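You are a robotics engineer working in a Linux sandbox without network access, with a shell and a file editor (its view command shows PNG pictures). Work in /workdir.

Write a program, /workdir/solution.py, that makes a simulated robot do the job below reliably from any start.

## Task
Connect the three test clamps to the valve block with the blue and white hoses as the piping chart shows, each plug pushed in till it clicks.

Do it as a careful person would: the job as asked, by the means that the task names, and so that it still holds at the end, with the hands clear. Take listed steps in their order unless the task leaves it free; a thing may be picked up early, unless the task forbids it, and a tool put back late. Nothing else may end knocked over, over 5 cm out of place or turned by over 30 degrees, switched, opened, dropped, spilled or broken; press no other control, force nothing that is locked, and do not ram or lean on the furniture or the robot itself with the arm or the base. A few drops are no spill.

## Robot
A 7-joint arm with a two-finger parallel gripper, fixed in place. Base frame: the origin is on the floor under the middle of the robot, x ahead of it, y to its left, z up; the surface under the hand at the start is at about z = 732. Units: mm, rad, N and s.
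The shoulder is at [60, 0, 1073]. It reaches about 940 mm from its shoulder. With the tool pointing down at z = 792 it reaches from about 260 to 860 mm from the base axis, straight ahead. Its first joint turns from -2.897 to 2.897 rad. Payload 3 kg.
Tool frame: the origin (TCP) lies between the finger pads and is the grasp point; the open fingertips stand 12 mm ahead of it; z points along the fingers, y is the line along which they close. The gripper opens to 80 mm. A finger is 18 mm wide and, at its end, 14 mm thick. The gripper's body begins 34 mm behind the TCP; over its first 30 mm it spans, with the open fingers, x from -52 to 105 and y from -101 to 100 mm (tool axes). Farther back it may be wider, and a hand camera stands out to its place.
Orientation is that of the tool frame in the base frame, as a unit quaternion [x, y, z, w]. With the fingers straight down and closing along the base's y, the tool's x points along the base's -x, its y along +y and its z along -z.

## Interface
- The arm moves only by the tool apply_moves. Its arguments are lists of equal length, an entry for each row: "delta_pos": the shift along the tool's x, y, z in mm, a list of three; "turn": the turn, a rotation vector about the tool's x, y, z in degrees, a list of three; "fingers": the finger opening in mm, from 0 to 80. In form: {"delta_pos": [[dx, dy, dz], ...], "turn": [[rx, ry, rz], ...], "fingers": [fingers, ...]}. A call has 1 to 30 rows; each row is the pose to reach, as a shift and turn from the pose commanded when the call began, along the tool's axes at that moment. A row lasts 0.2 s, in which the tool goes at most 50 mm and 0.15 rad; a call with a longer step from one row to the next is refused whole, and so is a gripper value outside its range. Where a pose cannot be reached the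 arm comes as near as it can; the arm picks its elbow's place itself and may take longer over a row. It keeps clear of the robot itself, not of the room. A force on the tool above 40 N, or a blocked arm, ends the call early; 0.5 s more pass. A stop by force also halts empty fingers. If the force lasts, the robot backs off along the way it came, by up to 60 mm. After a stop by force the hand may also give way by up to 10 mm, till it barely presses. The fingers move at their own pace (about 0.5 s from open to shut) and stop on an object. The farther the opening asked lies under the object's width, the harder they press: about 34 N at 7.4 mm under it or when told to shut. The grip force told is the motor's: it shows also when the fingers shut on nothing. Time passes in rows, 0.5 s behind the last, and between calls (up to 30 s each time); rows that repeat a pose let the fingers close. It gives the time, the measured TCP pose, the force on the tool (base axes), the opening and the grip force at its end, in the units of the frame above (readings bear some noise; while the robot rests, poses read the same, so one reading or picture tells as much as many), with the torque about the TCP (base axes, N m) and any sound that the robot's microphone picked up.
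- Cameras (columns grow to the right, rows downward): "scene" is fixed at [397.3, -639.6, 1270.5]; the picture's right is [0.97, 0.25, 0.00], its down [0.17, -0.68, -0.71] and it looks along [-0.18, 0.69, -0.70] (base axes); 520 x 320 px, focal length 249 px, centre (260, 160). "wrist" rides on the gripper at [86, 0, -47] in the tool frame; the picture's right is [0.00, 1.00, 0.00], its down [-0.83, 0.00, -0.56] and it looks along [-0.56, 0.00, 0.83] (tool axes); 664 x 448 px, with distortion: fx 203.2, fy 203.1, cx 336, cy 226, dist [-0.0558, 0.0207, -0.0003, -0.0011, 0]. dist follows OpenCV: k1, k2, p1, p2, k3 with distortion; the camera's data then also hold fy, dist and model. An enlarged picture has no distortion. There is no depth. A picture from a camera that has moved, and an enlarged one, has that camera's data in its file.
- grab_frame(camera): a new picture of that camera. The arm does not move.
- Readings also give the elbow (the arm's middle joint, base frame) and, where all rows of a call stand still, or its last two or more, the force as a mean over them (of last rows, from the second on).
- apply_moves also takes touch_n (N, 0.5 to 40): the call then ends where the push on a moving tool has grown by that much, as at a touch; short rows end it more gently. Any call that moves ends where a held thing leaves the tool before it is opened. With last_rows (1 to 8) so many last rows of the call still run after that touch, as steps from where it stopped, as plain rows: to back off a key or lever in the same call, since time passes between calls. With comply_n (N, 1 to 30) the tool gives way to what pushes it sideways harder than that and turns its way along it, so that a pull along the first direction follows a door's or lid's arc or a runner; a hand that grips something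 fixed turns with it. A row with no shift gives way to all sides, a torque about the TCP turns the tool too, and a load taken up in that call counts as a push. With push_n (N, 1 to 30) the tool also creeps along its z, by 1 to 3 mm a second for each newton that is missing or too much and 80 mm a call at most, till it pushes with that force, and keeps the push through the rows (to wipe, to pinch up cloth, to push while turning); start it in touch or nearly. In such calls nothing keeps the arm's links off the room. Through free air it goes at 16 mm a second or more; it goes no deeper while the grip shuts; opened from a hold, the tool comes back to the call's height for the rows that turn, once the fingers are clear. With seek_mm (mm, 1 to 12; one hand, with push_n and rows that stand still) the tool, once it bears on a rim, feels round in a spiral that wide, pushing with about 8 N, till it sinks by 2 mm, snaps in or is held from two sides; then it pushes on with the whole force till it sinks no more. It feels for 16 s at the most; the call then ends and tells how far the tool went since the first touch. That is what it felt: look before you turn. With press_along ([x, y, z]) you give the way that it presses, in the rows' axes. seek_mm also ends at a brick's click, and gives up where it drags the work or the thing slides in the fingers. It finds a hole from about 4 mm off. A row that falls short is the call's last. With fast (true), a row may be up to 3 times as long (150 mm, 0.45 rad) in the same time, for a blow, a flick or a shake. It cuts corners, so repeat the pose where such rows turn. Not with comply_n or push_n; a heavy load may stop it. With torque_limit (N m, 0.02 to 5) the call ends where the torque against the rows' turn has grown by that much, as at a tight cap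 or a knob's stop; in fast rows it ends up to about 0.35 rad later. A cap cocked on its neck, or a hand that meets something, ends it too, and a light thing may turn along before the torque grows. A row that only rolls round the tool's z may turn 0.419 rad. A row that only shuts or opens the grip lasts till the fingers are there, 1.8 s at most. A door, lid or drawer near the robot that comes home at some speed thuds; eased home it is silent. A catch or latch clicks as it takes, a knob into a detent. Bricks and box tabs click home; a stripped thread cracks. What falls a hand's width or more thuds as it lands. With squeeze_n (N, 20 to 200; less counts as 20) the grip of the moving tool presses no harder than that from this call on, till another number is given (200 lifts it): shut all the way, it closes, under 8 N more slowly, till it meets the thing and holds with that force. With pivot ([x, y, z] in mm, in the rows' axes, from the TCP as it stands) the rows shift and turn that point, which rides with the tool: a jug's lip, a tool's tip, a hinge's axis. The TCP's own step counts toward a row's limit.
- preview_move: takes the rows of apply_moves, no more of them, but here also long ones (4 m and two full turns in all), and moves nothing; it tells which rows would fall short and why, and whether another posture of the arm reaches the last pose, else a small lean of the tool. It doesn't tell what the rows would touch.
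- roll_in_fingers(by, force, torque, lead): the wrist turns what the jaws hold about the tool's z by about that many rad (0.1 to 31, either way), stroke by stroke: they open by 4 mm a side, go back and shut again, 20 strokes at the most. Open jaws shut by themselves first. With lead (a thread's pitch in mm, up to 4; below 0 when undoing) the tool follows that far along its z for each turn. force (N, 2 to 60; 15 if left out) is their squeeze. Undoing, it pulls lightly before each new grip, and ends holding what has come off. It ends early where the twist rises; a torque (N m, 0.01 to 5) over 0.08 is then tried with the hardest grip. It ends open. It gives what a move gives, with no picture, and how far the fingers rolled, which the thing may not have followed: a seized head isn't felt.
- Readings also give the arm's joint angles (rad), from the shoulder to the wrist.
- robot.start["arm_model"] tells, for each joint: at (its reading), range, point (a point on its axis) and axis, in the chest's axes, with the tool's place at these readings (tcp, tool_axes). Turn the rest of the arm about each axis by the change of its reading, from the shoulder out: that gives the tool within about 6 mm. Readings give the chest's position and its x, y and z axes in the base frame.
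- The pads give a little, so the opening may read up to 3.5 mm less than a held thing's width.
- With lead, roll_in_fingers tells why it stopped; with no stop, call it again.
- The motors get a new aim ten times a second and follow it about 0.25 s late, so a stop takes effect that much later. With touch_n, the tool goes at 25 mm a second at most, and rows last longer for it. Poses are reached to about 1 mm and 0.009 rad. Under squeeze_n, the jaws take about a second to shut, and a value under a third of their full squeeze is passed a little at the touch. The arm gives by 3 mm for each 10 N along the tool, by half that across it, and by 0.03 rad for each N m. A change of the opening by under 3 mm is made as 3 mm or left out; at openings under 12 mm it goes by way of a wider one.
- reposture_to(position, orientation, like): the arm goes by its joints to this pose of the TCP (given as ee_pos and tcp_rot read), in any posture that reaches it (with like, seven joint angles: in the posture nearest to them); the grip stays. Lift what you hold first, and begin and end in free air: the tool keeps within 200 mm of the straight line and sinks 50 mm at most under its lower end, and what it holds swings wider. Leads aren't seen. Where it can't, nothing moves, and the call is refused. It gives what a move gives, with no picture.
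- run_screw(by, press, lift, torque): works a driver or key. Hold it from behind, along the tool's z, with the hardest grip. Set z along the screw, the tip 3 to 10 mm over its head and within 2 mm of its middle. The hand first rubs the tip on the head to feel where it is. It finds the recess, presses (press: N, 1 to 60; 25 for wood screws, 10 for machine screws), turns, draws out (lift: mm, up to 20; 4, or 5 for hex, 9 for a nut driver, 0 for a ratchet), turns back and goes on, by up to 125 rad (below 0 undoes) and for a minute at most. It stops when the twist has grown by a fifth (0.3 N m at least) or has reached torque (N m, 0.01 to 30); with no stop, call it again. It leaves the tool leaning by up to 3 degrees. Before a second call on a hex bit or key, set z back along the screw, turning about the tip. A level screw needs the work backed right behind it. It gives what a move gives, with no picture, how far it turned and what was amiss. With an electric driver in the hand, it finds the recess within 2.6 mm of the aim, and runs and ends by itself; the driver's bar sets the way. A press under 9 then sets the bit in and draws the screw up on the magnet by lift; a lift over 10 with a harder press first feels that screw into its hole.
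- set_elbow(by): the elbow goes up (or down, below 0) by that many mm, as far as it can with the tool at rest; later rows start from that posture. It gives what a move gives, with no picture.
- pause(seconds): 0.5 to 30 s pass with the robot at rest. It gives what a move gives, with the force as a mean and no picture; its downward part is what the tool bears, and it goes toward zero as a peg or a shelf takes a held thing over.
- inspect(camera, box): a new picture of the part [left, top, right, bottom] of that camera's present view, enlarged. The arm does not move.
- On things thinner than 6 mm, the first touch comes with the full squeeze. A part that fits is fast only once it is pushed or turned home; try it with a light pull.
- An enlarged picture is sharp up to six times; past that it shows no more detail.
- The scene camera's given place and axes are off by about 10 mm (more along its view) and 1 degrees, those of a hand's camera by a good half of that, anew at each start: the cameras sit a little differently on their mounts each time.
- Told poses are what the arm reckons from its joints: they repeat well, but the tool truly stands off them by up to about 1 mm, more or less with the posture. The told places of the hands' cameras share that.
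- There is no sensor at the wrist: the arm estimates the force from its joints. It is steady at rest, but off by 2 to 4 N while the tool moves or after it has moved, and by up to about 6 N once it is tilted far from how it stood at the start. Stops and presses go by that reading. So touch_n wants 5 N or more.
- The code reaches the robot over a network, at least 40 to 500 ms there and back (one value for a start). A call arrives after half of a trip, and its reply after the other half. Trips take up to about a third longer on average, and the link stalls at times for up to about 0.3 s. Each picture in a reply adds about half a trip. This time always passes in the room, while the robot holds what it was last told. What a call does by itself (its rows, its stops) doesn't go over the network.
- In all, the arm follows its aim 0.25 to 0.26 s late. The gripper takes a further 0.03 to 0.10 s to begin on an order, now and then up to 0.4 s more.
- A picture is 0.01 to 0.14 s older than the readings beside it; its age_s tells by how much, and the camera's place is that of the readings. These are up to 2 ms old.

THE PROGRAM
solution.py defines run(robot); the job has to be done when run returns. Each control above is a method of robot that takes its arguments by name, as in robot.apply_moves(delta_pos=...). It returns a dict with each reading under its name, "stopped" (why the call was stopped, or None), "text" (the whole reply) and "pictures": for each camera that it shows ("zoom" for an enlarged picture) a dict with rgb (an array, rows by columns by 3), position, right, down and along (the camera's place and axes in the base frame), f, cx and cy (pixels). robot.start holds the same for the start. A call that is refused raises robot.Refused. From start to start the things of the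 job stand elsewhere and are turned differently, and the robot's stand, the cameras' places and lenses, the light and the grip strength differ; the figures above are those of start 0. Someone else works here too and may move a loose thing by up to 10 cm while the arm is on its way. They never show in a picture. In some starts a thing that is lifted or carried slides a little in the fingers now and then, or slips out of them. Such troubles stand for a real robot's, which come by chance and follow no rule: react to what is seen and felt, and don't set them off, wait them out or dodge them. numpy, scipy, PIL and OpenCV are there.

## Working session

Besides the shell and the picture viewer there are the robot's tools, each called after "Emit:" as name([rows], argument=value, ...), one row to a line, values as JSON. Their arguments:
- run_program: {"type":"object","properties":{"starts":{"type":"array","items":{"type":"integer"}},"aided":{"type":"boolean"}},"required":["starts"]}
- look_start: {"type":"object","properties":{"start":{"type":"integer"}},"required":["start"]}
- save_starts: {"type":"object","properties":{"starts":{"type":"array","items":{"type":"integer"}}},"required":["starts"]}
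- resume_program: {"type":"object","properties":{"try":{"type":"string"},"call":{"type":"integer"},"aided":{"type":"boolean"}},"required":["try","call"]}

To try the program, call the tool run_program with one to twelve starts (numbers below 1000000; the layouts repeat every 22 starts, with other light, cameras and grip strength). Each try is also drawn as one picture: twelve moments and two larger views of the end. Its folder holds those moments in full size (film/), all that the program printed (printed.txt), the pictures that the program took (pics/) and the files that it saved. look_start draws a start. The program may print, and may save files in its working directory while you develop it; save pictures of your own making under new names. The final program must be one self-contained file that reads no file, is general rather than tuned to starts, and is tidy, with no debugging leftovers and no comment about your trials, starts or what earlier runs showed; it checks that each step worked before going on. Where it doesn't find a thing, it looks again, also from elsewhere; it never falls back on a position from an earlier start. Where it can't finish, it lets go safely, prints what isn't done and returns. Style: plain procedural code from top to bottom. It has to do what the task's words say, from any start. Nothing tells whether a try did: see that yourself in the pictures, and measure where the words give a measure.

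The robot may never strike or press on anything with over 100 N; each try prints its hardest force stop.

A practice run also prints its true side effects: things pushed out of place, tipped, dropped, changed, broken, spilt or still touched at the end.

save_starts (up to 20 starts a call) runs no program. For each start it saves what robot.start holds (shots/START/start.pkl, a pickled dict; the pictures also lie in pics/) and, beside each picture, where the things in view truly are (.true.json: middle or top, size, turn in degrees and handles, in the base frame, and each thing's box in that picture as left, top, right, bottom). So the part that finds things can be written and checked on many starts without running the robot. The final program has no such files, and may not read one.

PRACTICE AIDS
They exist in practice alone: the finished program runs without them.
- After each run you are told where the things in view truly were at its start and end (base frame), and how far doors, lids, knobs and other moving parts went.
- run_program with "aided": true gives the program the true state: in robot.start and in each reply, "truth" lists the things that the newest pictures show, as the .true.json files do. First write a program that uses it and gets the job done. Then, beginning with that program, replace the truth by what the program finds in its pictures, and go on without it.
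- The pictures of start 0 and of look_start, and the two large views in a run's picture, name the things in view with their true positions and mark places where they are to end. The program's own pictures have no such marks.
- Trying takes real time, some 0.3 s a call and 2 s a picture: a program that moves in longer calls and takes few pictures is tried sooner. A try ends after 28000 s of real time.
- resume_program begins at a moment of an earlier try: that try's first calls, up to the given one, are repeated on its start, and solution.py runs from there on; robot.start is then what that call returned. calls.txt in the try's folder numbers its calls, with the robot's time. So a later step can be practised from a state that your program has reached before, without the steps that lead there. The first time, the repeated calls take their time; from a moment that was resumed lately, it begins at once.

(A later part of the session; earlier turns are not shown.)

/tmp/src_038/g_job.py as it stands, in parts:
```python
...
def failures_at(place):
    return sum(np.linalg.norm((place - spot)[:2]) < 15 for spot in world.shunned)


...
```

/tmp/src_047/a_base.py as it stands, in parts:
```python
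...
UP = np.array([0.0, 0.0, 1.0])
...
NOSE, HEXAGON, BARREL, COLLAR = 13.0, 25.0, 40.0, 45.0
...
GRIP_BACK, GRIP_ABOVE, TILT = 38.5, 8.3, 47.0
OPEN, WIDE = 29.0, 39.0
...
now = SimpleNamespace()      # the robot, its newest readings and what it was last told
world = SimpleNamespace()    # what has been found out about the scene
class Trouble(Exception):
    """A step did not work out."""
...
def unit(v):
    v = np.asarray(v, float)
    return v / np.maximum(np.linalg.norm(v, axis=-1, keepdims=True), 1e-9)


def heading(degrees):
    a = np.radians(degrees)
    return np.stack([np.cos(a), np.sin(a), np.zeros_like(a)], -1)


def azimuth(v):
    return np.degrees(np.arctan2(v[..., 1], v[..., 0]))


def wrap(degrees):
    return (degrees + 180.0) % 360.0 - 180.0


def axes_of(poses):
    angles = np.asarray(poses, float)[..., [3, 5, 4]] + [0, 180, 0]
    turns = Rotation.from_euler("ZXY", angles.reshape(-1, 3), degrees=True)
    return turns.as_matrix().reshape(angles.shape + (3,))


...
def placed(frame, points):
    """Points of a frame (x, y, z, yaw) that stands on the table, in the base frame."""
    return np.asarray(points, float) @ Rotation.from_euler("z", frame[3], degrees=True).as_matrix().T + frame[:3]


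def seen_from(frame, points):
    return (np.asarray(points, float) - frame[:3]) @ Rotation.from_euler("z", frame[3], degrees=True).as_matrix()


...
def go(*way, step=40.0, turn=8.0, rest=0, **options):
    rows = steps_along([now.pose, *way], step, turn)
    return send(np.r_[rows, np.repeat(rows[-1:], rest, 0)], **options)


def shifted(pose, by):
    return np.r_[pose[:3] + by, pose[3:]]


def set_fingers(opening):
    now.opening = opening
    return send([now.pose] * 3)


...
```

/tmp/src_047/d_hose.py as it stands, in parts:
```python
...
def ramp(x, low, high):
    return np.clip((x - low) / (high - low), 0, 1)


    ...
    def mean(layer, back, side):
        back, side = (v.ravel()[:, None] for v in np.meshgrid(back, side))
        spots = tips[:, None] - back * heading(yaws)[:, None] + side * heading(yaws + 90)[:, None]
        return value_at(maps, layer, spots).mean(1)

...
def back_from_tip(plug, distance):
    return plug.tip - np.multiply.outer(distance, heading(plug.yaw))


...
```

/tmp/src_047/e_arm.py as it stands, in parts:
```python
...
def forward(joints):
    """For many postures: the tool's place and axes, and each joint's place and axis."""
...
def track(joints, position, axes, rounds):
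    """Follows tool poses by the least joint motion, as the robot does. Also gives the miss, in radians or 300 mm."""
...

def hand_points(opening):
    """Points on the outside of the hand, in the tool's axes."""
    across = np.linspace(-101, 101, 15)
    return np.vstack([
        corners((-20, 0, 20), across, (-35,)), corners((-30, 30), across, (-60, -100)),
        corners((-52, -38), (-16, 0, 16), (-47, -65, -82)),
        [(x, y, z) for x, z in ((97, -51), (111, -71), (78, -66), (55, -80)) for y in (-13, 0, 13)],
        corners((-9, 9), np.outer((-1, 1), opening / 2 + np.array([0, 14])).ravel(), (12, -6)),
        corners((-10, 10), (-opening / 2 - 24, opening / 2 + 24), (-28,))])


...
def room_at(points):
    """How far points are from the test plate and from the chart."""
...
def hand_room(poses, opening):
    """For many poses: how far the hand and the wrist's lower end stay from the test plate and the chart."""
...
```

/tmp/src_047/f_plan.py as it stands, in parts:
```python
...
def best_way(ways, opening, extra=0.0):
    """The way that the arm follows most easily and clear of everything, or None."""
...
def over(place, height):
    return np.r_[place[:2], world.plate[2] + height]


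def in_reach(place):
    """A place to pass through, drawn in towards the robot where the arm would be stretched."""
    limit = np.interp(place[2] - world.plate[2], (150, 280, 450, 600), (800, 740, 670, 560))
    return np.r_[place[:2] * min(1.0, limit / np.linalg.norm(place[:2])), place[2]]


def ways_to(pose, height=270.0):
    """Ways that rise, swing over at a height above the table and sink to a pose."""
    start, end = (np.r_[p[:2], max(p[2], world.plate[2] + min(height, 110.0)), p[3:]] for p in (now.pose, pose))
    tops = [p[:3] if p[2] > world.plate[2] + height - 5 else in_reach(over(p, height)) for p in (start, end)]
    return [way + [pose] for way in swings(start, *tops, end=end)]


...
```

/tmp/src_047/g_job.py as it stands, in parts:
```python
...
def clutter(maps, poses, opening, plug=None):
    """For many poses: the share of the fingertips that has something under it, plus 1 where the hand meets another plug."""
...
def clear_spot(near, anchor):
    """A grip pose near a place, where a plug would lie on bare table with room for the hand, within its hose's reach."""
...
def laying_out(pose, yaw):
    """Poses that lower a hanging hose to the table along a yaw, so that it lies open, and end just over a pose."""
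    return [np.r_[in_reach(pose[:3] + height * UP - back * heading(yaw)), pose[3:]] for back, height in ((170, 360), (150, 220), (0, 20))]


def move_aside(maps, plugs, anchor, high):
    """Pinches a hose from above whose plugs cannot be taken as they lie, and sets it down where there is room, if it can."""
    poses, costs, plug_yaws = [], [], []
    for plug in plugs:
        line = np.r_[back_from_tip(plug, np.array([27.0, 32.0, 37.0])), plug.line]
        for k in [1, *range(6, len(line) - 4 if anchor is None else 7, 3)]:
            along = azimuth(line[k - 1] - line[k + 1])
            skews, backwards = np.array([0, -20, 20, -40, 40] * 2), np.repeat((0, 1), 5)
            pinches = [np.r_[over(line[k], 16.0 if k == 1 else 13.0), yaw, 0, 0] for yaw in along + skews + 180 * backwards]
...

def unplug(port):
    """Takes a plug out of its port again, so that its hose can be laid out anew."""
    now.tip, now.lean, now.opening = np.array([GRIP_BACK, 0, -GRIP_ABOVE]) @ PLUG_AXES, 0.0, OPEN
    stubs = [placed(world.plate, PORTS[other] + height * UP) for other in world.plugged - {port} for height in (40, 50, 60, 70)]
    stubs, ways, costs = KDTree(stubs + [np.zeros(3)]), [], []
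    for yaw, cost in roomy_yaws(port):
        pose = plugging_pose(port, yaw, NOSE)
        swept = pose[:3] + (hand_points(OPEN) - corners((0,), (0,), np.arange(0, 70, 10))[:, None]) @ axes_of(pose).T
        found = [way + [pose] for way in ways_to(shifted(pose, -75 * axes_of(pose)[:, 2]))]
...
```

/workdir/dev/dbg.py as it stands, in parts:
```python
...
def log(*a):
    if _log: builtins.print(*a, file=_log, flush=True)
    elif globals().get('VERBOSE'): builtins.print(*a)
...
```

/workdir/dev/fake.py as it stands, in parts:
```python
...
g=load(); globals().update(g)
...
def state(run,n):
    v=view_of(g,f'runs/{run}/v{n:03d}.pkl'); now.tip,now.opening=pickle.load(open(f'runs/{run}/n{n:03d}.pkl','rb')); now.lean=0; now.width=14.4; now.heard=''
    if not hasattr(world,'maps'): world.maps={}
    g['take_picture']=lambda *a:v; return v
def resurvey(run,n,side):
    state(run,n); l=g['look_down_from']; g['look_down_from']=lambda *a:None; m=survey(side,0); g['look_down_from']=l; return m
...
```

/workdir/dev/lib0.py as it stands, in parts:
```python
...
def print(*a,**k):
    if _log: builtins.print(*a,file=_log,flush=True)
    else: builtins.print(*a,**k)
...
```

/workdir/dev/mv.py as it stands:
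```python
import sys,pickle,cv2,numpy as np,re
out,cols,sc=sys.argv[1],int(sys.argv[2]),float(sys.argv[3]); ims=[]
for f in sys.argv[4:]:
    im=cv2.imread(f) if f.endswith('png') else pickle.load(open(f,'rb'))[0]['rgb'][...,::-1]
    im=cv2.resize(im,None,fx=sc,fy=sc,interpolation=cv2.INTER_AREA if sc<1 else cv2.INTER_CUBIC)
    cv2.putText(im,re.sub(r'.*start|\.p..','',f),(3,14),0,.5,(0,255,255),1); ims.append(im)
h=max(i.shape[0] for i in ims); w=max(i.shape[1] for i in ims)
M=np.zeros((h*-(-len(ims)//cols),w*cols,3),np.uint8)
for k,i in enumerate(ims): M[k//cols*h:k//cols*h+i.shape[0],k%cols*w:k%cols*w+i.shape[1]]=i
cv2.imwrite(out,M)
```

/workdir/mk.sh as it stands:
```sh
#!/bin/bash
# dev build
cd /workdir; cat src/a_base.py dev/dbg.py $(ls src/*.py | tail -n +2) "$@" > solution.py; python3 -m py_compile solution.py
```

View /workdir/v/a.png

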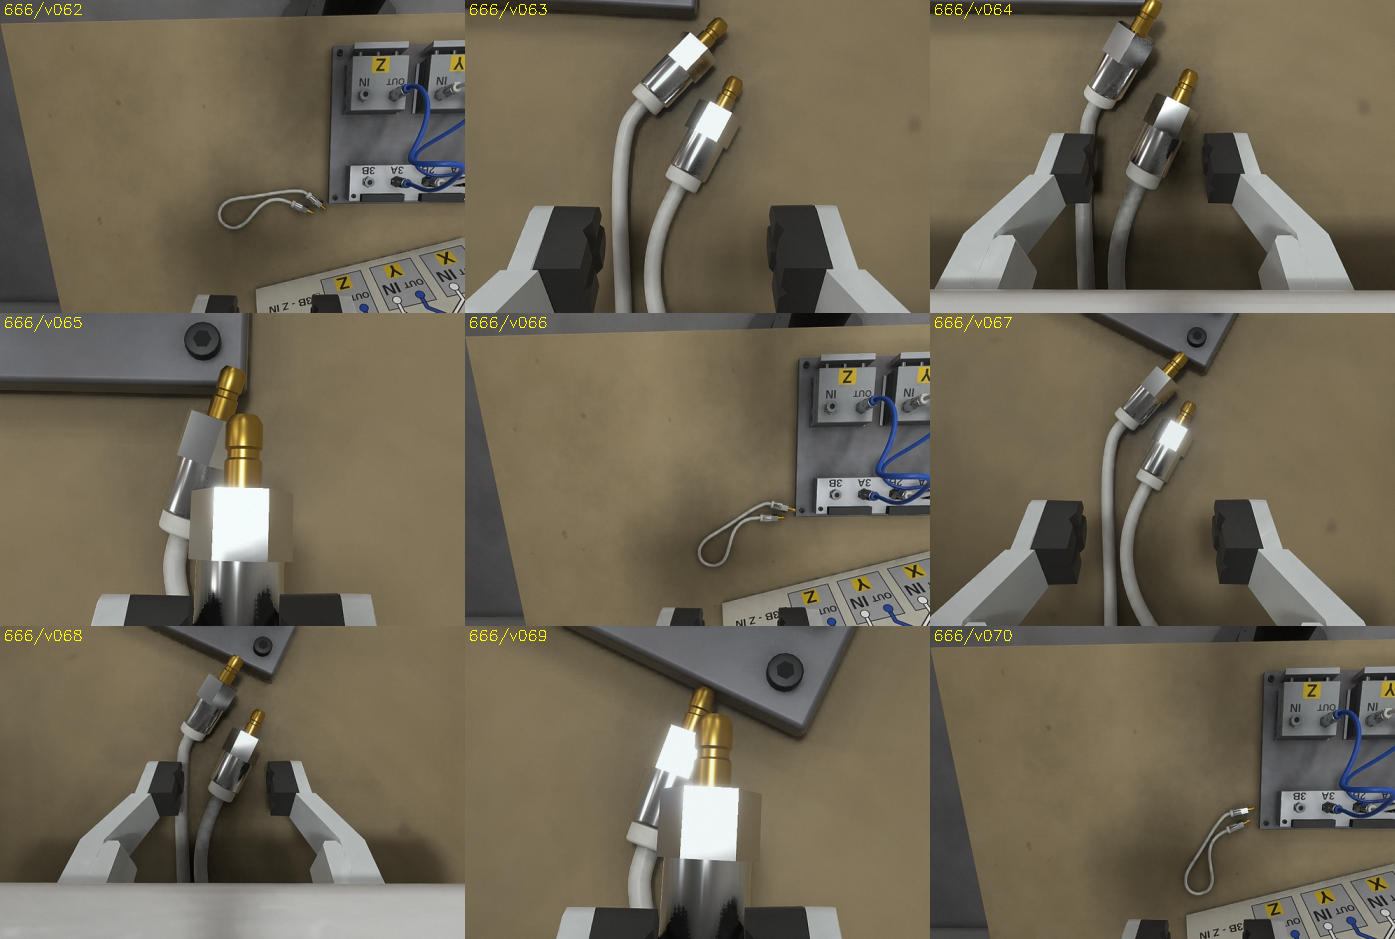

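```bash
cd /workdir; python3 - <<'E'
p='src/g_job.py'; s=open(p).read()
old=s[s.index('def move_aside'):s.index('def unplug')]
new='''def pinch_pose(place, yaw):
    """The pose that pinches something from above, with the fingers pointing outwards where the arm is stretched."""
    lean = 25 * ramp(np.linalg.norm(place[:2]), 780, 850) * np.cos(np.radians(yaw - azimuth(place)))
    return np.r_[place, yaw, max(lean, -15.0), 0]


def move_aside(maps, plugs, anchor, high):
    """Pinches a hose whose plugs cannot be taken as they lie, and sets it down where there is room, if it can."""
    poses, costs, plug_yaws = [], [], []
    skews, backwards = np.array([0, -20, 20, -40, 40] * 2), np.repeat((0, 1), 5)
    for plug in plugs:
        line = np.r_[back_from_tip(plug, np.array([27.0, 32.0, 37.0])), plug.line]
        for k in [1, *range(6, len(line) - 4 if anchor is None else 7, 3)]:
            along = azimuth(line[k - 1] - line[k + 1])
            pinches = [pinch_pose(over(line[k], 16.0 if k == 1 else 13.0), yaw) for yaw in along + skews + 180 * backwards]
            costs += list(6 * clutter(maps, pinches, WIDE, plug) + (k > 1) + k / 20 + np.abs(skews) / 30
                          + 3 * failures_at(line[k]) + 2 * backwards * (anchor is not None))
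            poses, plug_yaws = poses + pinches, plug_yaws + [along] * len(pinches)
    costs += 20 * ramp(hand_room(poses, WIDE), 5, 2) + 20 * ramp(stretch(poses), 700, 730)
    spot = clear_spot(placed(world.plate, (40, maps.side * 350, 0)), anchor)
    for k in np.argsort(costs)[:10]:
        pinch, lift = poses[k], (70 if anchor is None else 35) * UP
        goal = np.r_[spot[:2], pinch[2] + 4, pinch[3] + wrap(spot[3] - plug_yaws[k]), pinch[4:]]
        carry = [shifted(pinch, lift), shifted(goal, lift), shifted(goal, 20 * UP)]
        if high:
            carry = [np.r_[in_reach(over(pinch, 360.0)), pinch[3:]], *laying_out(goal, spot[3])]
        way = best_way([way + [pinch, *carry] for way in ways_to(shifted(pinch, 25 * UP))], WIDE)
        if way:
            break
    else:
        return False
    log("aside", seen_from(world.plate, pinch[:3]), pinch[3] - world.plate[3], pinch[4], costs[k], "to", seen_from(world.plate, goal[:3]), high)  #DBG
    world.shunned.append(pinch[:3])
    now.opening = WIDE
    if not go(*way[:-len(carry) - 1], rest=1):
        raise Trouble("the hand met something on its way to a hose")
    if not go(pinch, step=7.0, touch_n=7) or now.position[2] < world.plate[2] + 13.5:
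        go(np.r_[now.pose[:2], now.position[2] + 1.5, now.pose[3:]])
    set_fingers(0.0)
    if now.width < 2:
        raise Trouble("the fingers did not close on a hose")
    if not go(*carry, step=25.0, rest=1, **({} if anchor is None else {"touch_n": 16})):
        if anchor is None or room_at(over(now.position, 20.0)) < 40:
            raise Trouble("the hose could not be moved aside")
        goal = np.r_[now.pose[:2] + 15 * unit(pinch[:2] - now.pose[:2]), goal[2], now.pose[3:]]
    go(goal, step=7.0, touch_n=7)
    world.laid = {anchor: goal[:3] + GRIP_BACK * heading(spot[3])}
    set_fingers(COLLAR + 10)    # so wide that the plug cannot jam crosswise
    return go(shifted(now.pose, 60 * UP))


'''
s=s.replace(old,new); open(p,'w').write(s)
E
cat dev/off.py; cat > dev/t33.py <<'E'
exec(open('dev/fake.py').read()); g['VERBOSE']=False
state('047_start671',57)
A=world.arm; print(A.points.round(0), A.tcp, now.joints)
tcp,tool,pts,ax=forward(now.joints[None]); print((pts[0]-tcp[0])@tool[0])
# reachability as function of the wrist point distance
rng=np.random.default_rng(0)
P=np.array([np.r_[r*heading(60.)+736*UP,60+y,p,0] for r in np.arange(760,960,10.) for y in range(0,360,45) for p in (-15,0,25)])
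q=np.tile([1.05,.9,0,1.5,0,.7,0.],(len(P),1)); q[:,6]=np.radians(wrap(60-P[:,3]+180))*.95
q,miss=track(q,P[:,:3],axes_of(P),40)
for L in (180,200,220,240):
    w=np.linalg.norm(P[:,:3]-L*axes_of(P)[:,:,2]-forward(q)[2][:,1],axis=1); ok=(miss<.01)&(q[:,3]>.55)
    print(L,[ '%d:%.2f'%(b,ok[(w>=b)&(w<b+15)].mean()) for b in range(690,870,15) if ((w>=b)&(w<b+15)).any()])
E
./mk.sh; python3 dev/t33.py
```

```text
import glob,pickle,sys
def load(parts=None,verbose=True):
    g={'OFFLINE':1,'VERBOSE':verbose,'__name__':'sol'}
    fs=sorted(glob.glob('/workdir/src/*.py')); fs.insert(1,'/workdir/dev/dbg.py')
    for f in fs: exec(compile(open(f).read(),f,'exec'),g)
    return g
def view_of(g,f):
    v,w,pose,pos,axes,q=pickle.load(open(f,'rb'))
    for k,x in w.items(): setattr(g['world'],k,x)
    n=g['now']; n.pose,n.position,n.axes,n.joints=pose,pos,axes,q
    return g['SimpleNamespace'](**v)
[[  60.    0. 1073.]
 [  60.    0. 1073.]
 [  43.  -42. 1386.]
 [  73.   34. 1398.]
 [ 209.  375. 1258.]
 [ 209.  375. 1258.]
 [ 241.  456. 1151.]] [ 241.2  456.5 1051.1] [0.89 0.23 0.33 1.61 0.08 1.67 0.44]
[[ 440.37 -242.33  234.12]
 [ 440.37 -242.33  234.12]
 [ 490.38 -236.4   -77.87]
 [ 416.4  -201.61  -89.03]
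 [  79.73  -37.22 -206.95]
 [  79.73  -37.22 -206.95]
 [   0.01   -0.06 -100.  ]]
180 ['690:1.00', '705:1.00', '720:1.00', '735:0.95', '750:0.96', '765:0.94', '780:0.89', '795:0.76', '810:0.00', '825:0.00', '840:0.00', '855:0.00']
200 ['690:1.00', '705:1.00', '720:1.00', '735:0.95', '750:0.94', '765:0.96', '780:0.86', '795:0.59', '810:0.00', '825:0.00', '840:0.00', '855:0.00']
220 ['690:1.00', '705:1.00', '720:1.00', '735:0.95', '750:0.94', '765:0.96', '780:0.79', '795:0.45', '810:0.00', '825:0.00', '840:0.00', '855:0.00']
240 ['690:1.00', '705:1.00', '720:1.00', '735:0.94', '750:0.95', '765:0.85', '780:0.71', '795:0.32', '810:0.03', '825:0.00', '840:0.00', '855:0.00']
```

```bash
cd /workdir; python3 - <<'E'
p='src/g_job.py'; s=open(p).read()
s=s.replace('''    lean = 25 * ramp(np.linalg.norm(place[:2]), 780, 850) * np.cos(np.radians(yaw - azimuth(place)))
''','''    lean = 25 * ramp(stretch(np.r_[place, yaw, 0, 0]), 750, 800) * np.cos(np.radians(yaw - azimuth(place)))
''').replace("20 * ramp(stretch(poses), 700, 730)","20 * ramp(stretch(np.array(poses)), 775, 810)")
open(p,'w').write(s)
p='src/e_arm.py'; s=open(p).read()
s=s.replace('''def hand_points(opening):''','''def stretch(poses):
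    """How far the wrist is from the shoulder."""
    return np.linalg.norm(poses[..., :3] - 207 * axes_of(poses)[..., 2] - world.arm.points[1], axis=-1)


def hand_points(opening):''')
open(p,'w').write(s)
E
cat > dev/t33.py <<'E'
exec(open('dev/fake.py').read()); g['VERBOSE']=False
import re,glob
L=[]; g['log']=lambda *a: L.append(a)
def trial(run,n,side,colour,high):
    m=resurvey(run,n,side); world.side=side; world.shunned=[]; L.clear()
    t=time.time(); r=move_aside(m,[p for p in m.plugs if p.colour==colour],None,high)
    print(run,n,high,r,sum(a[0]=='no way' for a in L),[np.round(x,1) if not isinstance(x,str) else x for a in L if a[0]=='aside' for x in a],'%.1fs'%(time.time()-t))
for n in (30,53,55,57,59,61,63,65):
    for high in (False,True): trial('047_start671',n,1,'blue',high)
trial('047_start671',27,1,'blue',False)
E
./mk.sh; python3 dev/t33.py
```

```text
Traceback (most recent call last):
  File "/workdir/dev/t33.py", line 9, in <module>
    for high in (False,True): trial('047_start671',n,1,'blue',high)
                              ~~~~~^^^^^^^^^^^^^^^^^^^^^^^^^^^^^^^^
  File "/workdir/dev/t33.py", line 7, in trial
    print(run,n,high,r,sum(a[0]=='no way' for a in L),[np.round(x,1) if not isinstance(x,str) else x for a in L if a[0]=='aside' for x in a],'%.1fs'%(time.time()-t))
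                                                       ~~~~~~~~^^^^^
numpy._core._exceptions._UFuncOutputCastingError: Cannot cast ufunc 'multiply' output from dtype('float64') to dtype('bool') with casting rule 'same_kind'
```

```bash
cd /workdir; sed -i 's/if not isinstance(x,str)/if not isinstance(x,(str,bool))/' dev/t33.py; python3 dev/t33.py
```

```text
047_start671 30 False True 1 ['aside', array([232.5, 332.5,  16. ]), np.float64(-24.1), np.float64(16.6), np.float64(7.1), 'to', array([ 40., 370.,  20.]), False] 0.9s
047_start671 30 True True 1 ['aside', array([232.5, 332.5,  16. ]), np.float64(-24.1), np.float64(16.6), np.float64(7.1), 'to', array([ 40., 370.,  20.]), True] 1.1s
047_start671 53 False True 1 ['aside', array([233.5, 332.4,  16. ]), np.float64(-25.1), np.float64(16.3), np.float64(7.2), 'to', array([ 40., 370.,  20.]), False] 0.7s
047_start671 53 True True 1 ['aside', array([233.5, 332.4,  16. ]), np.float64(-25.1), np.float64(16.3), np.float64(7.2), 'to', array([ 40., 370.,  20.]), True] 1.0s
047_start671 55 False True 4 ['aside', array([233.5, 332.6,  16. ]), np.float64(-25.1), np.float64(16.3), np.float64(7.3), 'to', array([ 40., 370.,  20.]), False] 1.1s
047_start671 55 True True 4 ['aside', array([233.5, 332.6,  16. ]), np.float64(-25.1), np.float64(16.3), np.float64(7.3), 'to', array([ 40., 370.,  20.]), True] 1.2s
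047_start671 57 False True 3 ['aside', array([230.7, 333.4,  16. ]), np.float64(-24.1), np.float64(16.2), np.float64(7.0), 'to', array([ 40., 370.,  20.]), False] 1.0s
047_start671 57 True True 3 ['aside', array([230.7, 333.4,  16. ]), np.float64(-24.1), np.float64(16.2), np.float64(7.0), 'to', array([ 40., 370.,  20.]), True] 1.4s
047_start671 59 False True 1 ['aside', array([231.1, 334.2,  16. ]), np.float64(-24.1), np.float64(16.4), np.float64(6.8), 'to', array([ 40., 370.,  20.]), False] 0.7s
047_start671 59 True True 1 ['aside', array([231.1, 334.2,  16. ]), np.float64(-24.1), np.float64(16.4), np.float64(6.8), 'to', array([ 40., 370.,  20.]), True] 0.8s
047_start671 61 False True 1 ['aside', array([231. , 333.6,  16. ]), np.float64(-24.1), np.float64(16.3), np.float64(6.8), 'to', array([ 40., 370.,  20.]), False] 0.7s
047_start671 61 True True 1 ['aside', array([231. , 333.6,  16. ]), np.float64(-24.1), np.float64(16.3), np.float64(6.8), 'to', array([ 40., 370.,  20.]), True] 0.9s
047_start671 63 False True 4 ['aside', array([231.1, 334.5,  16. ]), np.float64(-23.1), np.float64(16.8), np.float64(6.7), 'to', array([ 40., 370.,  20.]), False] 1.2s
047_start671 63 True True 4 ['aside', array([231.1, 334.5,  16. ]), np.float64(-23.1), np.float64(16.8), np.float64(6.7), 'to', array([ 40., 370.,  20.]), True] 1.4s
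047_start671 65 False True 4 ['aside', array([230.4, 333.9,  16. ]), np.float64(-24.1), np.float64(16.2), np.float64(7.0), 'to', array([ 40., 370.,  20.]), False] 1.1s
047_start671 65 True True 4 ['aside', array([230.4, 333.9,  16. ]), np.float64(-24.1), np.float64(16.2), np.float64(7.0), 'to', array([ 40., 370.,  20.]), True] 1.3s
047_start671 27 False True 0 ['aside', array([141.3, 101.7,  16. ]), np.float64(22.9), np.float64(0.0), np.float64(0.1), 'to', array([ 40., 370.,  20.]), False] 0.9s
```

```bash
cd /workdir; python3 dev/resume.py 047_start671 52 'now.tip=None; now.opening=OPEN
for _ in range(5):
    if "3A" in world.plugged or "Z OUT" in world.plugged: break
    fit_next_plug(*lines_left()[0])
print(world.plugged)'
```

```text
226 606.5 s inspect
```

Emit:
resume_program(try="047_start671", call=226)

```text
start 671: the program ran to its end; ended at 738 s after 52 calls; force stops 0; side effects: none; picture: runs/048_start671/film.png
truly, at the start (base frame, mm): blue test hose middle [286.0, 565.0, 729.0]; blue hose plug middle [338.0, 640.0, 728.0], turned -21.0 degrees; blue hose plug middle [389.0, 537.0, 728.0], turned -80.0 degrees; blue test hose middle [21.0, 599.0, 724.0]; blue hose plug middle [35.0, 712.0, 728.0], turned -108.0 degrees; blue hose plug middle [75.0, 699.0, 728.0], turned -108.0 degrees; blue test hose middle [664.0, 233.0, 724.0]; blue hose plug middle [672.0, 346.0, 728.0], turned -105.0 degrees; blue hose plug middle [713.0, 335.0, 728.0], turned -105.0 degrees; white test hose middle [144.0, 607.0, 724.0]; white hose plug middle [240.0, 667.0, 728.0], turned -159.0 degrees; white hose plug middle [255.0, 628.0, 728.0], turned -159.0 degrees; white test hose middle [480.0, 127.0, 724.0]; white hose plug middle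 [534.0, 227.0, 728.0], turned -129.0 degrees; white hose plug middle [567.0, 200.0, 728.0], turned -129.0 degrees; white test hose middle [628.0, -49.0, 724.0]
truly, at the end (base frame, mm): blue test hose middle [375.0, 165.0, 769.0]; blue hose plug middle [493.0, 91.0, 734.0], turned 41.0 degrees; blue hose plug middle [376.0, 243.0, 794.0], turned 69.0 degrees; blue test hose middle [361.0, 386.0, 803.0]; blue hose plug middle [293.0, 327.0, 794.0], turned -27.0 degrees; blue hose plug middle [317.0, 492.0, 783.0], turned -65.0 degrees; blue test hose middle [287.0, 438.0, 869.0]; blue hose plug middle [387.0, 422.0, 783.0], turned -56.0 degrees; blue hose plug middle [209.0, 410.0, 794.0], turned -80.0 degrees; white test hose middle [307.0, 389.0, 870.0]; white hose plug middle [351.0, 458.0, 783.0], turned -68.0 degrees; white hose plug middle [327.0, 293.0, 794.0], turned -84.0 degrees; white test hose middle [480.0, 127.0, 724.0]; white hose plug middle [534.0, 227.0, 728.0], turned -129.0 degrees; white hose plug middle [567.0, 200.0, 728.0], turned -130.0 degrees; white test hose middle [319.0, 377.0, 863.0]
3A to Z OUT: the hose could not be moved aside; trying again
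{'2B', '2A', 'X OUT', 'X IN', '1B', 'Y IN', '1A', 'Z OUT', 'Y OUT'}
```

```bash
cd /workdir; grep -v "  rate" runs/048_start671/log.txt | cut -c1-230 | head -70;  R=runs/048_start671; python3 dev/mv.py v/a.png 3 0.7 $R/v00{2,3,4,5,6,7}.pkl
```

```text
===== Z OUT 3A blue None
way 0 of 12 cost 0.0 step 0.01 margin 1.24 ends [ 0.53  0.39 -0.11  1.35 -0.1   1.76 -0.37]
send 11 t 610.9 to [ 613.32  231.6  1125.25 -134.88   22.      0.  ] err [-0.52  1.9   0.25] F [0.58 0.07 0.85] w 28.3 q [ 0.53  0.4  -0.11  1.34 -0.1   1.76 -0.36]  
picture 1
  plug white [  58.88 -256.58    8.  ] yaw 5 score 2.6 len 370 True inf
  plug white [  53.89 -215.02    8.  ] yaw 5 score 2.0 len 370 True inf
way 0 of 12 cost 1.0 step 0.13 margin 1.04 ends [1.09 0.54 0.22 1.14 0.07 1.81 0.52]
send 23 t 617.5 to [ 230.66  612.61 1125.25 -134.88   22.      0.  ] err [ 0.04  1.69 -2.05] F [-0.94 -0.2   0.93] w 28.3 q [1.07 0.56 0.25 1.12 0.06 1.82 0.53]  
picture 2
  plug blue [201.68 346.82   8.  ] yaw 156 score 2.5 len 115 False 76.66666666666667
  plug blue [205.68 302.46   8.  ] yaw 154 score 2.4 len 140 False 103.33333333333333
way 3 of 12 cost 1.0 step 0.09 margin 1.02 ends [ 0.46  0.29 -0.08  1.48 -0.06  1.56 -0.4 ]
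send 23 t 624.3 to [ 628.9   218.07 1137.28 -134.88   11.86    0.  ] err [-0.6   1.03  1.22] F [ 0.47 -1.18  1.17] w 28.3 q [ 0.44  0.29 -0.05  1.47 -0.07  1.57 -0.39]  
picture 3
  plug white [  59.01 -257.37    8.  ] yaw 4 score 2.7 len 370 True inf
  plug white [  54.23 -215.31    8.  ] yaw 5 score 2.3 len 375 True inf
way 1 of 12 cost 1.1 step 0.09 margin 1.17 ends [ 1.04  0.45  0.34  1.27 -0.03  1.62  0.58]
send 23 t 631.0 to [ 217.04  629.07 1137.11 -134.88   11.99    0.  ] err [ 0.06  1.43 -1.71] F [ 0.09 -0.75  0.15] w 28.3 q [ 1.09  0.46  0.28  1.26 -0.01  1.62  0.57]  
picture 4
  plug blue [205.88 301.83   8.  ] yaw 155 score 2.3 len 205 False 101.66666666666667
  plug blue [204.62 345.57   8.  ] yaw 156 score 2.2 len 105 False 50.0
way 1 of 12 cost 0.9 step 0.09 margin 1.16 ends [ 0.55  0.12 -0.04  1.73 -0.1   1.66 -0.26]
send 23 t 637.6 to [ 521.38  238.47 1125.25 -134.88   22.      0.  ] err [-0.48  1.13  0.15] F [0.43 0.7  0.66] w 28.3 q [ 0.53  0.12 -0.01  1.73 -0.1   1.66 -0.26]  
picture 5
  plug white [  54.47 -214.98    8.  ] yaw 6 score 3.0 len 375 True inf
  plug white [  58.65 -256.67    8.  ] yaw 7 score 2.9 len 370 True inf
way 0 of 12 cost 0.7 step 0.06 margin 1.22 ends [0.91 0.22 0.31 1.62 0.09 1.66 0.43]
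send 17 t 643.1 to [ 237.93  520.7  1125.25 -134.88   22.      0.  ] err [ 0.07  1.   -0.85] F [-0.62  0.88  0.15] w 28.3 q [0.89 0.22 0.33 1.62 0.09 1.66 0.44]  
picture 6
  plug blue [204.9  301.53   8.  ] yaw 156 score 2.4 len 200 False 55.0
  plug blue [201.15 346.61   8.  ] yaw 156 score 2.3 len 65 False 53.333333333333336
spot [ 40.  370.   16.3] 0.0516019379481042
no way miss 0.9593081335680477 []
no way miss 0.7165704756563469 []
no way miss 0.40006609867475296 []
way 3 of 24 cost 6.3 step 0.16 margin 0.46 ends [ 1.09  0.97  0.47  1.47 -0.42  1.09  0.31]
aside [230.36 333.53  16.  ] -24.123521436140955 16.12049943964034 6.9846413910388945 to [ 40. 370.  20.] True
send 29 t 652.2 to [283.42 755.85 761.52  21.    16.12   0.  ] err [ 0.48  0.45 -2.12] F [ 1.1 -0.7 -0.5] w 38.5 q [ 1.05  1.21  0.44  1.08 -0.85  0.88 -1.77]  
send 4 t 654.1 to [283.42 755.85 736.52  21.    16.12   0.  ] err [ 0.78 -0.15  6.38] F [-0.5  0.4 -0.8] w 38.5 q [ 1.06  1.24  0.43  1.05 -0.85  0.87 -1.77] stopped in row 4: the force on the tool changed by as much as was asked;
send 1 t 655.0 to [284.2  755.7  744.4   20.66  16.06  -0.36] err [0.2 0.2 0. ] F [1.4 0.4 0.6] w 38.5 q [ 1.06  1.24  0.43  1.05 -0.85  0.87 -1.77]  
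send 3 t 656.5 to [284.2  755.7  744.4   20.66  16.06  -0.36] err [0.2 0.3 0.2] F [1.34 0.32 0.95] w 12.6 q [ 1.06  1.24  0.43  1.05 -0.85  0.87 -1.77]  
heard thud
send 30 t 660.5 to [ 101.24  491.1  1099.27  -93.18   16.12    0.  ] err [135.76 155.3  -17.77] F [ 0.2 -0.5 -0.9] w 0.0 q [ 0.79  0.38  0.67  1.66 -0.55  1.13 -1.7 ] stopped in row 17: the held thing left the tool; the commanded 
TROUBLE the hose could not be moved aside
send 3 t 663.2 to [ 237.    646.4  1081.5    11.54   16.34    0.43] err [-0.1  0.1  0. ] F [ 0.08 -0.41 -1.13] w 29.0 q [ 0.79  0.38  0.67  1.66 -0.55  1.13 -1.7 ]  
send 4 t 665.2 to [ 230.15  644.81 1105.49   11.54   16.34    0.43] err [-0.05 -0.01 -0.49] F [-0.5  0.3 -1. ] w 29.0 q [ 0.79  0.35  0.68  1.63 -0.53  1.18 -1.72]  
===== Z OUT 3A blue None
way 1 of 24 cost 1.4 step 0.10 margin 1.25 ends [ 0.34  0.4   0.13  1.35 -0.17  1.76 -0.32]
send 29 t 671.8 to [ 613.32  231.6  1125.25 -134.88   22.      0.  ] err [-0.22 -0.1   0.25] F [-0.69  0.9   1.13] w 29.0 q [ 0.34  0.39  0.14  1.35 -0.18  1.76 -0.32]  
picture 7
  plug white [  58.79 -256.98    8.  ] yaw 4 score 2.6 len 370 True inf
  plug white [  53.99 -214.95    8.  ] yaw 5 score 2.1 len 370 True inf
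way 0 of 12 cost 1.0 step 0.13 margin 1.04 ends [ 0.94  0.57  0.45  1.14 -0.03  1.8   0.58]
send 23 t 678.6 to [ 230.66  612.61 1125.25 -134.88   22.      0.  ] err [-0.16 -0.41 -0.15] F [-0.99 -0.25  0.76] w 29.0 q [ 0.94  0.56  0.46  1.15 -0.04  1.8   0.58]  
elbow 680.1 [1.2  0.53 0.06 1.14 0.14 1.81 0.48] [-0.36  0.69  0.05] None
picture 8
  plug blue [184.91 259.74   8.  ] yaw -89 score 2.7 len 355 True inf
  plug blue [ 62.37 195.2    8.  ] yaw -131 score 2.3 len 360 False inf
no way miss 0.12125677033185152 []
way 6 of 24 cost 2.8 step 0.14 margin 0.28 ends [ 1.45  1.45  0.02  0.62 -0.76  1.5  -0.93]
send 26 t 687.6 to [258.13 708.82 791.82 -30.    47.     0.  ] err [ 0.37 -2.22 -0.42] F [-0.6 -1.2 -1.4] w 35.0 q [ 1.47  1.33  0.04  0.7  -0.77  1.56 -0.94]  
picture 9
close [ 0.98  0.14 -0.  ] 1.0 3.0996099
send 2 t 689.2 to [275.96 698.53 756.82 -29.    47.     0.  ] err [ 0.24 -1.63  0.18] F [0.4 0.3 0.9] w 35.0 q [ 1.44  1.33  0.04  0.79 -0.79  1.46 -0.91]  
send 3 t 690.7 to [275.96 698.53 736.82 -29.    47.     0.  ] err [ 0.54 -2.23 -0.12] F [-1.1 -0.3  0.9] w 35.0 q [ 1.44  1.4   0.03  0.71 -0.78  1.46 -0.91]  
picture 10
close [-0.33  0.26 -0.  ] 0.0 2.4011652
slide -2.4
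send 2 t 692.3 to [274.22 700.14 736.82 -29.    47.     0.  ] err [ 0.88 -1.64 -0.32] F [-1.6  0.3 -0.8] w 35.0 q [ 1.45  1.42  0.03  0.68 -0.78  1.48 -0.92]  
send 3 t 693.8 to [274.22 700.14 736.82 -29.    47.     0.  ] err [ 0.78 -1.64 -0.32] F [-1.84  0.49 -0.75] w 14.7 q [ 1.45  1.42  0.03  0.68 -0.78  1.48 -0.92]  
```

View /workdir/v/a.png

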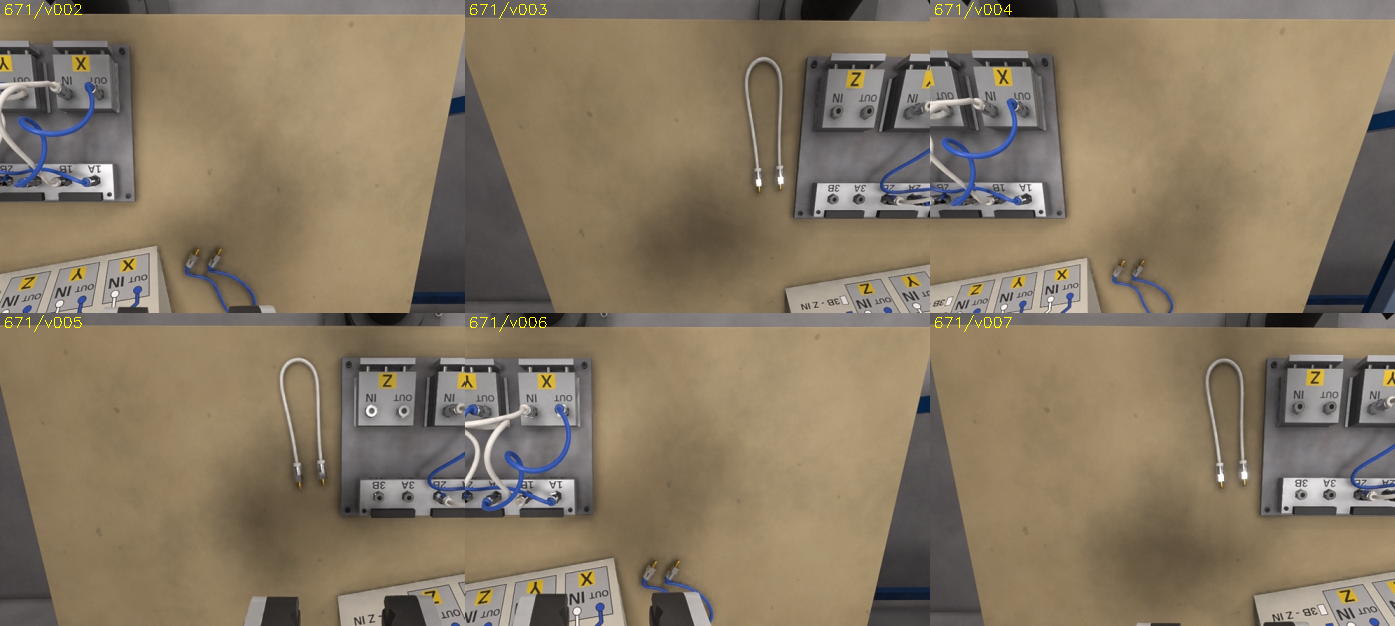

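```bash
cd /workdir; cat src/b_cam.py src/c_plate.py src/d_chart.py src/d_tip.py
```

```text
# ---------------------------------------------------------------- pictures

def camera_of(picture):
    return SimpleNamespace(
        rgb=picture["rgb"], told_place=np.array(picture["position"], float),
        told_axes=np.column_stack([picture["right"], picture["down"], picture["along"]]),
        focal=np.array([picture["f"], picture.get("fy", picture["f"])]),
        centre=np.array([picture["cx"], picture["cy"]]), dist=picture.get("dist"))


def true_pose(view, mount=None):
    """Place and axes of the hand camera, allowing for how it sits on its mount."""
    mount = world.mount if mount is None else mount
    return view.told_place + view.told_axes @ mount[:3], view.told_axes @ Rotation.from_rotvec(mount[3:]).as_matrix()


def project(view, points, mount=None):
    place, axes = true_pose(view, mount)
    local = (np.asarray(points, float) - place) @ axes
    xy = local[..., :2] / np.maximum(local[..., 2:], 1.0)
    if view.dist is not None:
        r2 = np.minimum((xy ** 2).sum(-1, keepdims=True), 4.0)
        xy = xy * (1 + view.dist[0] * r2 + view.dist[1] * r2 ** 2)
    return view.centre + view.focal * xy


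def top_view(view, origin, yaw, size, scale):
    """The picture laid flat on a level plane: rows run along the yaw, columns to its left. Also each pixel's place."""
    along, across = ((np.arange(int(s * scale)) - (int(s * scale) - 1) / 2) / scale for s in size)
    places = origin + along[:, None, None] * heading(yaw) + across[None, :, None] * heading(yaw + 90.0)
    return sample(view, places), places


def sample(view, places):
    pixels = (project(view, places) - 0.5).astype(np.float32)
    return cv2.remap(view.rgb, pixels[..., 0], pixels[..., 1], cv2.INTER_LINEAR).astype(np.float32)


def hand_camera(position, axes):
    return SimpleNamespace(**{**vars(world.lens), "told_place": position + axes @ world.lens.told_place,
                              "told_axes": axes @ world.lens.told_axes})


def hand_picture(reply, name):
    hear(reply)
    return keep(camera_of(reply["pictures"][name]))  #DBG
    return camera_of(reply["pictures"][name])


def take_picture(points=None):
    """A picture of the hand camera: the whole view, or enlarged to take in the given points."""
    if points is None:
        return hand_picture(now.robot.grab_frame(camera="wrist"), "wrist")
    pixels = project(hand_camera(now.position, now.axes), points)
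    limit = np.array(world.lens.rgb.shape[1::-1])
    low, high = np.clip(pixels.min(0), 0, limit - 20), np.clip(pixels.max(0), 20, limit)
    box = [int(v) for v in (*low, *np.maximum(high, low + 20))]
    return hand_picture(now.robot.inspect(camera="wrist", box=box), "zoom")


def viewing_pose(place, yaw, pitch):
    """The pose that puts the hand camera at a place; at a pitch of 34 it looks straight down."""
    pose = np.array([0, 0, 0, yaw, pitch, 0.0])
    pose[:3] = place - axes_of(pose) @ world.lens.told_place
    return pose


def corners(x, y, z):
    return np.array([[a, b, c] for a in x for b in y for c in z], float)


def blobs(mask, places, scale):
    """Centre, area and places of each patch of a mask."""
    labels, count = ndimage.label(mask)
    found = []
    for k, box in enumerate(ndimage.find_objects(labels), 1):
        points = places[box][labels[box] == k]
        found.append((points.mean(0), len(points) / scale ** 2, points))
    return found


# ---------------------------------------------------------------- the test plate

def yellow(rgb):
    red, green, blue = np.moveaxis(rgb, -1, 0)
    return (red > 50) & (green > 0.65 * red) & (green < 1.1 * red) & (blue < 0.52 * green)


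def frame_from_labels(view, table, middle, pitch):
    """The frame of a thing that faces the robot with three yellow labels in a row, or None.

    middle is the place of the middle label in that frame, and pitch the step from one label to the next."""
    flat, places = top_view(view, np.r_[view.told_place[:2], table + middle[2]], 0.0, (1400, 1400), 0.7)
    patches = cv2.morphologyEx(yellow(flat).astype(np.uint8), cv2.MORPH_CLOSE, np.ones((7, 7)))
    labels = [centre for centre, area, _ in blobs(patches, places, 0.7) if 120 < area < 2500]
    best, frame = 14.0, None
    for trio in combinations(labels, 3):
        for k in range(3):
            left, centre, right = np.roll(trio, k, 0)
            misfit = abs(np.linalg.norm(left - right) / 2 - pitch) + np.linalg.norm(left + right - 2 * centre)
            if misfit < best:
                yaw = azimuth(left - right) - 90
                yaw = wrap(yaw if heading(yaw) @ centre > 0 else yaw + 180)
                best, frame = misfit, np.r_[placed(np.r_[np.mean(trio, 0), yaw], -np.array(middle)), yaw]
    return frame


def hole_scores(grey, scale):
    """How much each pixel looks like the middle of a port: a dark disc, lighter all round."""
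    grey = np.log(grey + 20)
    disc = cv2.getStructuringElement(cv2.MORPH_ELLIPSE, (int(4.5 * scale) | 1,) * 2).astype(np.float32)
    inside = cv2.filter2D(grey, -1, disc / disc.sum())
    smooth = cv2.GaussianBlur(grey, (0, 0), 0.4 * scale)
    rim = [ndimage.shift(smooth, 4.7 * scale * heading(a)[:2], order=1, mode="nearest") for a in range(0, 360, 30)]
    return np.clip(np.sort(rim, 0)[:6].mean(0) - inside, 0, 0.8)


def hole_middle(view, guess):
    """The middle of the dark disc round a guess, from a circle through its edge; None if it is not clear."""
    radii, rays = np.arange(1.5, 6.01, 0.1), heading(np.arange(0, 360, 10.0))
    for _ in range(2):
        grey = sample(view, guess + rays[:, None] * radii[None, :, None]).mean(-1)
        rise = ndimage.gaussian_filter1d(grey, 3, axis=1, order=1) * (np.abs(radii - HOLE_RADIUS) < 1.4)
        edge = radii[rise.argmax(1)]
        design = np.c_[rays[:, :2], np.ones(len(rays))]
        fit = least_squares(lambda c: design @ c - edge, [0, 0, HOLE_RADIUS], loss="soft_l1", f_scale=0.15)
        guess = guess + np.r_[fit.x[:2], 0]
    return guess if np.median(np.abs(fit.fun)) < 0.2 and abs(fit.x[2] - HOLE_RADIUS) < 0.9 else None


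def ports_in(view, reach):
    """Pixel of each port that a picture shows, looked for within reach of where it is expected."""
    scale, found = 3.0, {}
    for row in (VALVE_PORTS, CLAMP_PORTS):
        layout = np.array(list(row.values()))
        middle = placed(world.plate, layout.mean(0))
        flat, places = top_view(view, middle, world.plate[3], (2 * reach + 40, 2 * reach + 330), scale)
        score = hole_scores(flat.mean(-1), scale)
        wide = cv2.dilate(score, np.ones((7, 7)))
        shifts = np.mgrid[-reach:reach + 1, -reach:reach + 1].reshape(2, -1).T
        best = 0.0, None
        for slant in np.linspace(-0.04, 0.04, 9):
            for stretch in np.linspace(0.96, 1.04, 9):
                offsets = shifts[:, None] + layout[:, 1:2] * [slant, stretch]
                cells = np.round(offsets * scale + (np.array(score.shape) - 1) / 2).astype(int)
                totals = wide[cells[..., 0], cells[..., 1]].sum(1)
                if totals.max() > best[0]:
                    best = totals.max(), cells[totals.argmax()]
        if best[0] < 1.0:
            continue
        for name, (i, j) in zip(row, best[1]):
            near = np.s_[i - 6:i + 7, j - 6:j + 7]
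            peak = np.unravel_index(score[near].argmax(), score[near].shape)
            hole = hole_middle(view, places[near][peak]) if score[near][peak] > 0.15 else None
            if hole is not None:
                found[name] = project(view, hole)
    return found


def adjust(sightings):
    """Fits the plate's frame and the camera's seat on its mount to all ports seen so far."""
    def misfit(x):
        pixels = [(project(view, placed(x[:4], [PORTS[name] for name in found]), x[4:]) - list(found.values())).ravel()
                  for view, found in sightings]
        return np.concatenate(pixels + [x[4:7] / 20, x[7:] / 0.04])

    fit = least_squares(misfit, np.r_[world.plate, world.mount], loss="soft_l1", f_scale=0.7,
                        x_scale=[1] * 7 + [0.004] * 3)
    world.plate, world.mount = fit.x[:4], fit.x[4:]
    log("adjust", [len(f) for v, f in sightings], world.plate, world.mount[:3], np.degrees(world.mount[3:]), "rms", np.sqrt(np.mean(fit.fun ** 2)))  #DBG
    return np.median(np.abs(fit.fun))


def shows_hole(view, port):
    """Whether a picture shows the dark hole of a port, so that there is no plug in it."""
    flat, places = top_view(view, placed(world.plate, PORTS[port]), 0.0, (17, 17), 3.0)
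    score, places = hole_scores(flat.mean(-1), 3.0)[19:32, 19:32], places[19:32, 19:32]
    return score.max() > 0.55 and hole_middle(view, places.reshape(-1, 3)[score.argmax()]) is not None


# ---------------------------------------------------------------- the chart

def on_chart(up, left):
    up, left = np.broadcast_arrays(up, left)
    return np.stack([up * np.cos(CHART_SLOPE), left, 3 + up * np.sin(CHART_SLOPE)], -1)


def lines_on_chart(view):
    """(valve port, clamp port, colour) of each line that the chart's drawing shows, or None if it is unclear."""
    up, left = np.mgrid[0:CHART_SIZE[0], -CHART_SIZE[1] / 2:CHART_SIZE[1] / 2]
    sheet = sample(view, placed(world.chart, on_chart(up, left)))
    paper = np.median(sheet[120:180, 130:390], axis=(0, 1))
    inks = {"blue": sheet[..., 2] / paper[2] > 1.8 * sheet[..., 0] / paper[0], "white": sheet[..., 2] > 1.08 * paper[2]}
    along = np.linspace(CHART_LINE[-1], CHART_LINE[0], 60)
    lines = [[np.interp(along, CHART_LINE[::-1], (low, low, high, high)) for low in CHART_CLAMP_Y] for high in CHART_VALVE_Y]
    columns = np.round(np.array(lines) + CHART_SIZE[1] / 2).astype(int)
    inked = np.array([ndimage.binary_dilation(ink, iterations=3)[along.astype(int), columns].mean(-1) for ink in inks.values()])
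    pairs = list(zip(*linear_sum_assignment(-inked.max(0))))
    log("chart", [round(inked[:, i, j].max(), 2) for i, j in pairs], np.sort(inked.max(0).ravel())[-7].round(2))  #DBG
    if min(inked[:, i, j].max() for i, j in pairs) < 0.75:
        return None
    return [(list(VALVE_PORTS)[i], list(CLAMP_PORTS)[j], list(inks)[inked[:, i, j].argmax()]) for i, j in pairs]


def hidden_by_chart(eye, places):
    eye, places = seen_from(world.chart, eye), seen_from(world.chart, places)
    normal = np.array([-np.sin(CHART_SLOPE), 0, np.cos(CHART_SLOPE)])
    share = (eye @ normal) / ((eye - places) @ normal)
    hit = eye + share[..., None] * (places - eye)
    return (share > 0) & (share < 1) & (np.abs(hit[..., 1]) < CHART_SIZE[1] / 2 + 4) & (hit[..., 2] < on_chart(CHART_SIZE[0], 0.0)[2] + 4)


def brass_in(view):
    rgb = cv2.GaussianBlur(view.rgb.astype(np.float32), (0, 0), 1.0)
    return np.log((rgb[..., 0] + 8) / (rgb[..., 2] + 8)) - world.table_warmth


def tip_in(view, guess):
    """The held plug's tip in the tool's axes, from the outline of its brass nose, and how clear that outline is."""
    brass = ramp(brass_in(view), 0.1, 0.9)
    outline = [((-back, side * 3.08), (0, side)) for back in (2.5, 3.5, 4.5, 5.5, 8.5, 9.5, 10.5, 11.5) for side in (-1, 1)]
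    outline += [((0, side), (1, 0)) for side in np.linspace(-1.8, 1.8, 8)]
    edge, normal = np.moveaxis(np.array(outline) @ PLUG_AXES[:2], 1, 0)

    def contrast(tips, gap):
        pixels = [project(view, now.position + (tips[:, None] + edge + way * gap * normal) @ now.axes.T) - 0.5 for way in (-1, 1)]
        inner, outer = (ndimage.map_coordinates(brass, [p[..., 1], p[..., 0]], order=1) for p in pixels)
        return (inner - outer).mean(1)

    tip = guess
    for reach, counts, gap in (((16, 4, 0), (33, 9, 1), 1.2), ((1.5, 1, 12), (11, 9, 13), 0.5), ((0.4, 0.3, 2), (9, 7, 17), 0.3)):
        tips = tip + corners(*[np.linspace(-r, r, n) for r, n in zip(reach, counts)]) @ PLUG_AXES
        tip = tips[contrast(tips, gap).argmax()]
    return tip, contrast(tip[None], 0.8)[0]


def lean_in(view, tip):
    """By how many degrees the held plug leans towards the camera: leaning away, its hexagon hides more of the nose.

    Gives None where glare hides the end of the nose."""
    backs = np.arange(8, 19, 0.1)
    pixels = project(view, now.position + (tip + corners(-backs, np.linspace(-2, 2, 5), (0,)) @ PLUG_AXES) @ now.axes.T) - 0.5
    if (ndimage.map_coordinates(view.rgb[..., 2], pixels.T[::-1], order=1) > 235).mean() > 0.12:
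        return None
    brass = ndimage.map_coordinates(ramp(brass_in(view), 0.0, 0.7), pixels.T[::-1], order=1).reshape(-1, 5).mean(1)
    return np.degrees((backs[np.cumsum(brass - 0.5).argmax()] - NOSE_SHOWN) / PLUG_RADIUS)
```

```bash
cd /workdir; cat > mkfinal.sh <<'E'
#!/bin/bash
cd /workdir; cat src/*.py | grep -v '#DBG$' > solution.py; python3 -m py_compile solution.py
E
chmod +x mkfinal.sh; ./mkfinal.sh; wc solution.py; python3 -m pyflakes solution.py; grep -n "log(\|keep(\|pickle\|open(" solution.py | grep -v "np.log"; awk 'length>125{c++} length>135{d++} END{print c,d}' solution.py; python3 - <<'E'
import ast,re,collections
s=open('/workdir/solution.py').read(); t=ast.parse(s)
names=collections.Counter(n.id for n in ast.walk(t) if isinstance(n,ast.Name) and isinstance(n.ctx,ast.Load))
for n in t.body:
    if isinstance(n,(ast.FunctionDef,ast.ClassDef)) and not names[n.name]: print('unused',n.name)
    if isinstance(n,ast.Assign):
        for x in ast.walk(n.targets[0]):
            if isinstance(x,ast.Name) and not names[x.id]: print('unused',x.id)
    if isinstance(n,(ast.Import,ast.ImportFrom)):
        for a in n.names:
            if not names[a.asname or a.name]: print('unused',a.name)
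    if isinstance(n,ast.FunctionDef):
        st={x.id for x in ast.walk(n) if isinstance(x,ast.Name) and isinstance(x.ctx,ast.Store)}|{a.arg for a in n.args.args}
        ld={x.id for x in ast.walk(n) if isinstance(x,ast.Name) and isinstance(x.ctx,ast.Load)}
        if st-ld-{'_'}: print(n.name,st-ld)
E
```

```text
 1371  8866 68962 solution.py
21 4
blobs {'count'}
feel_for_hole {'reply'}
unused run
python3.13: No module named pyflakes
```

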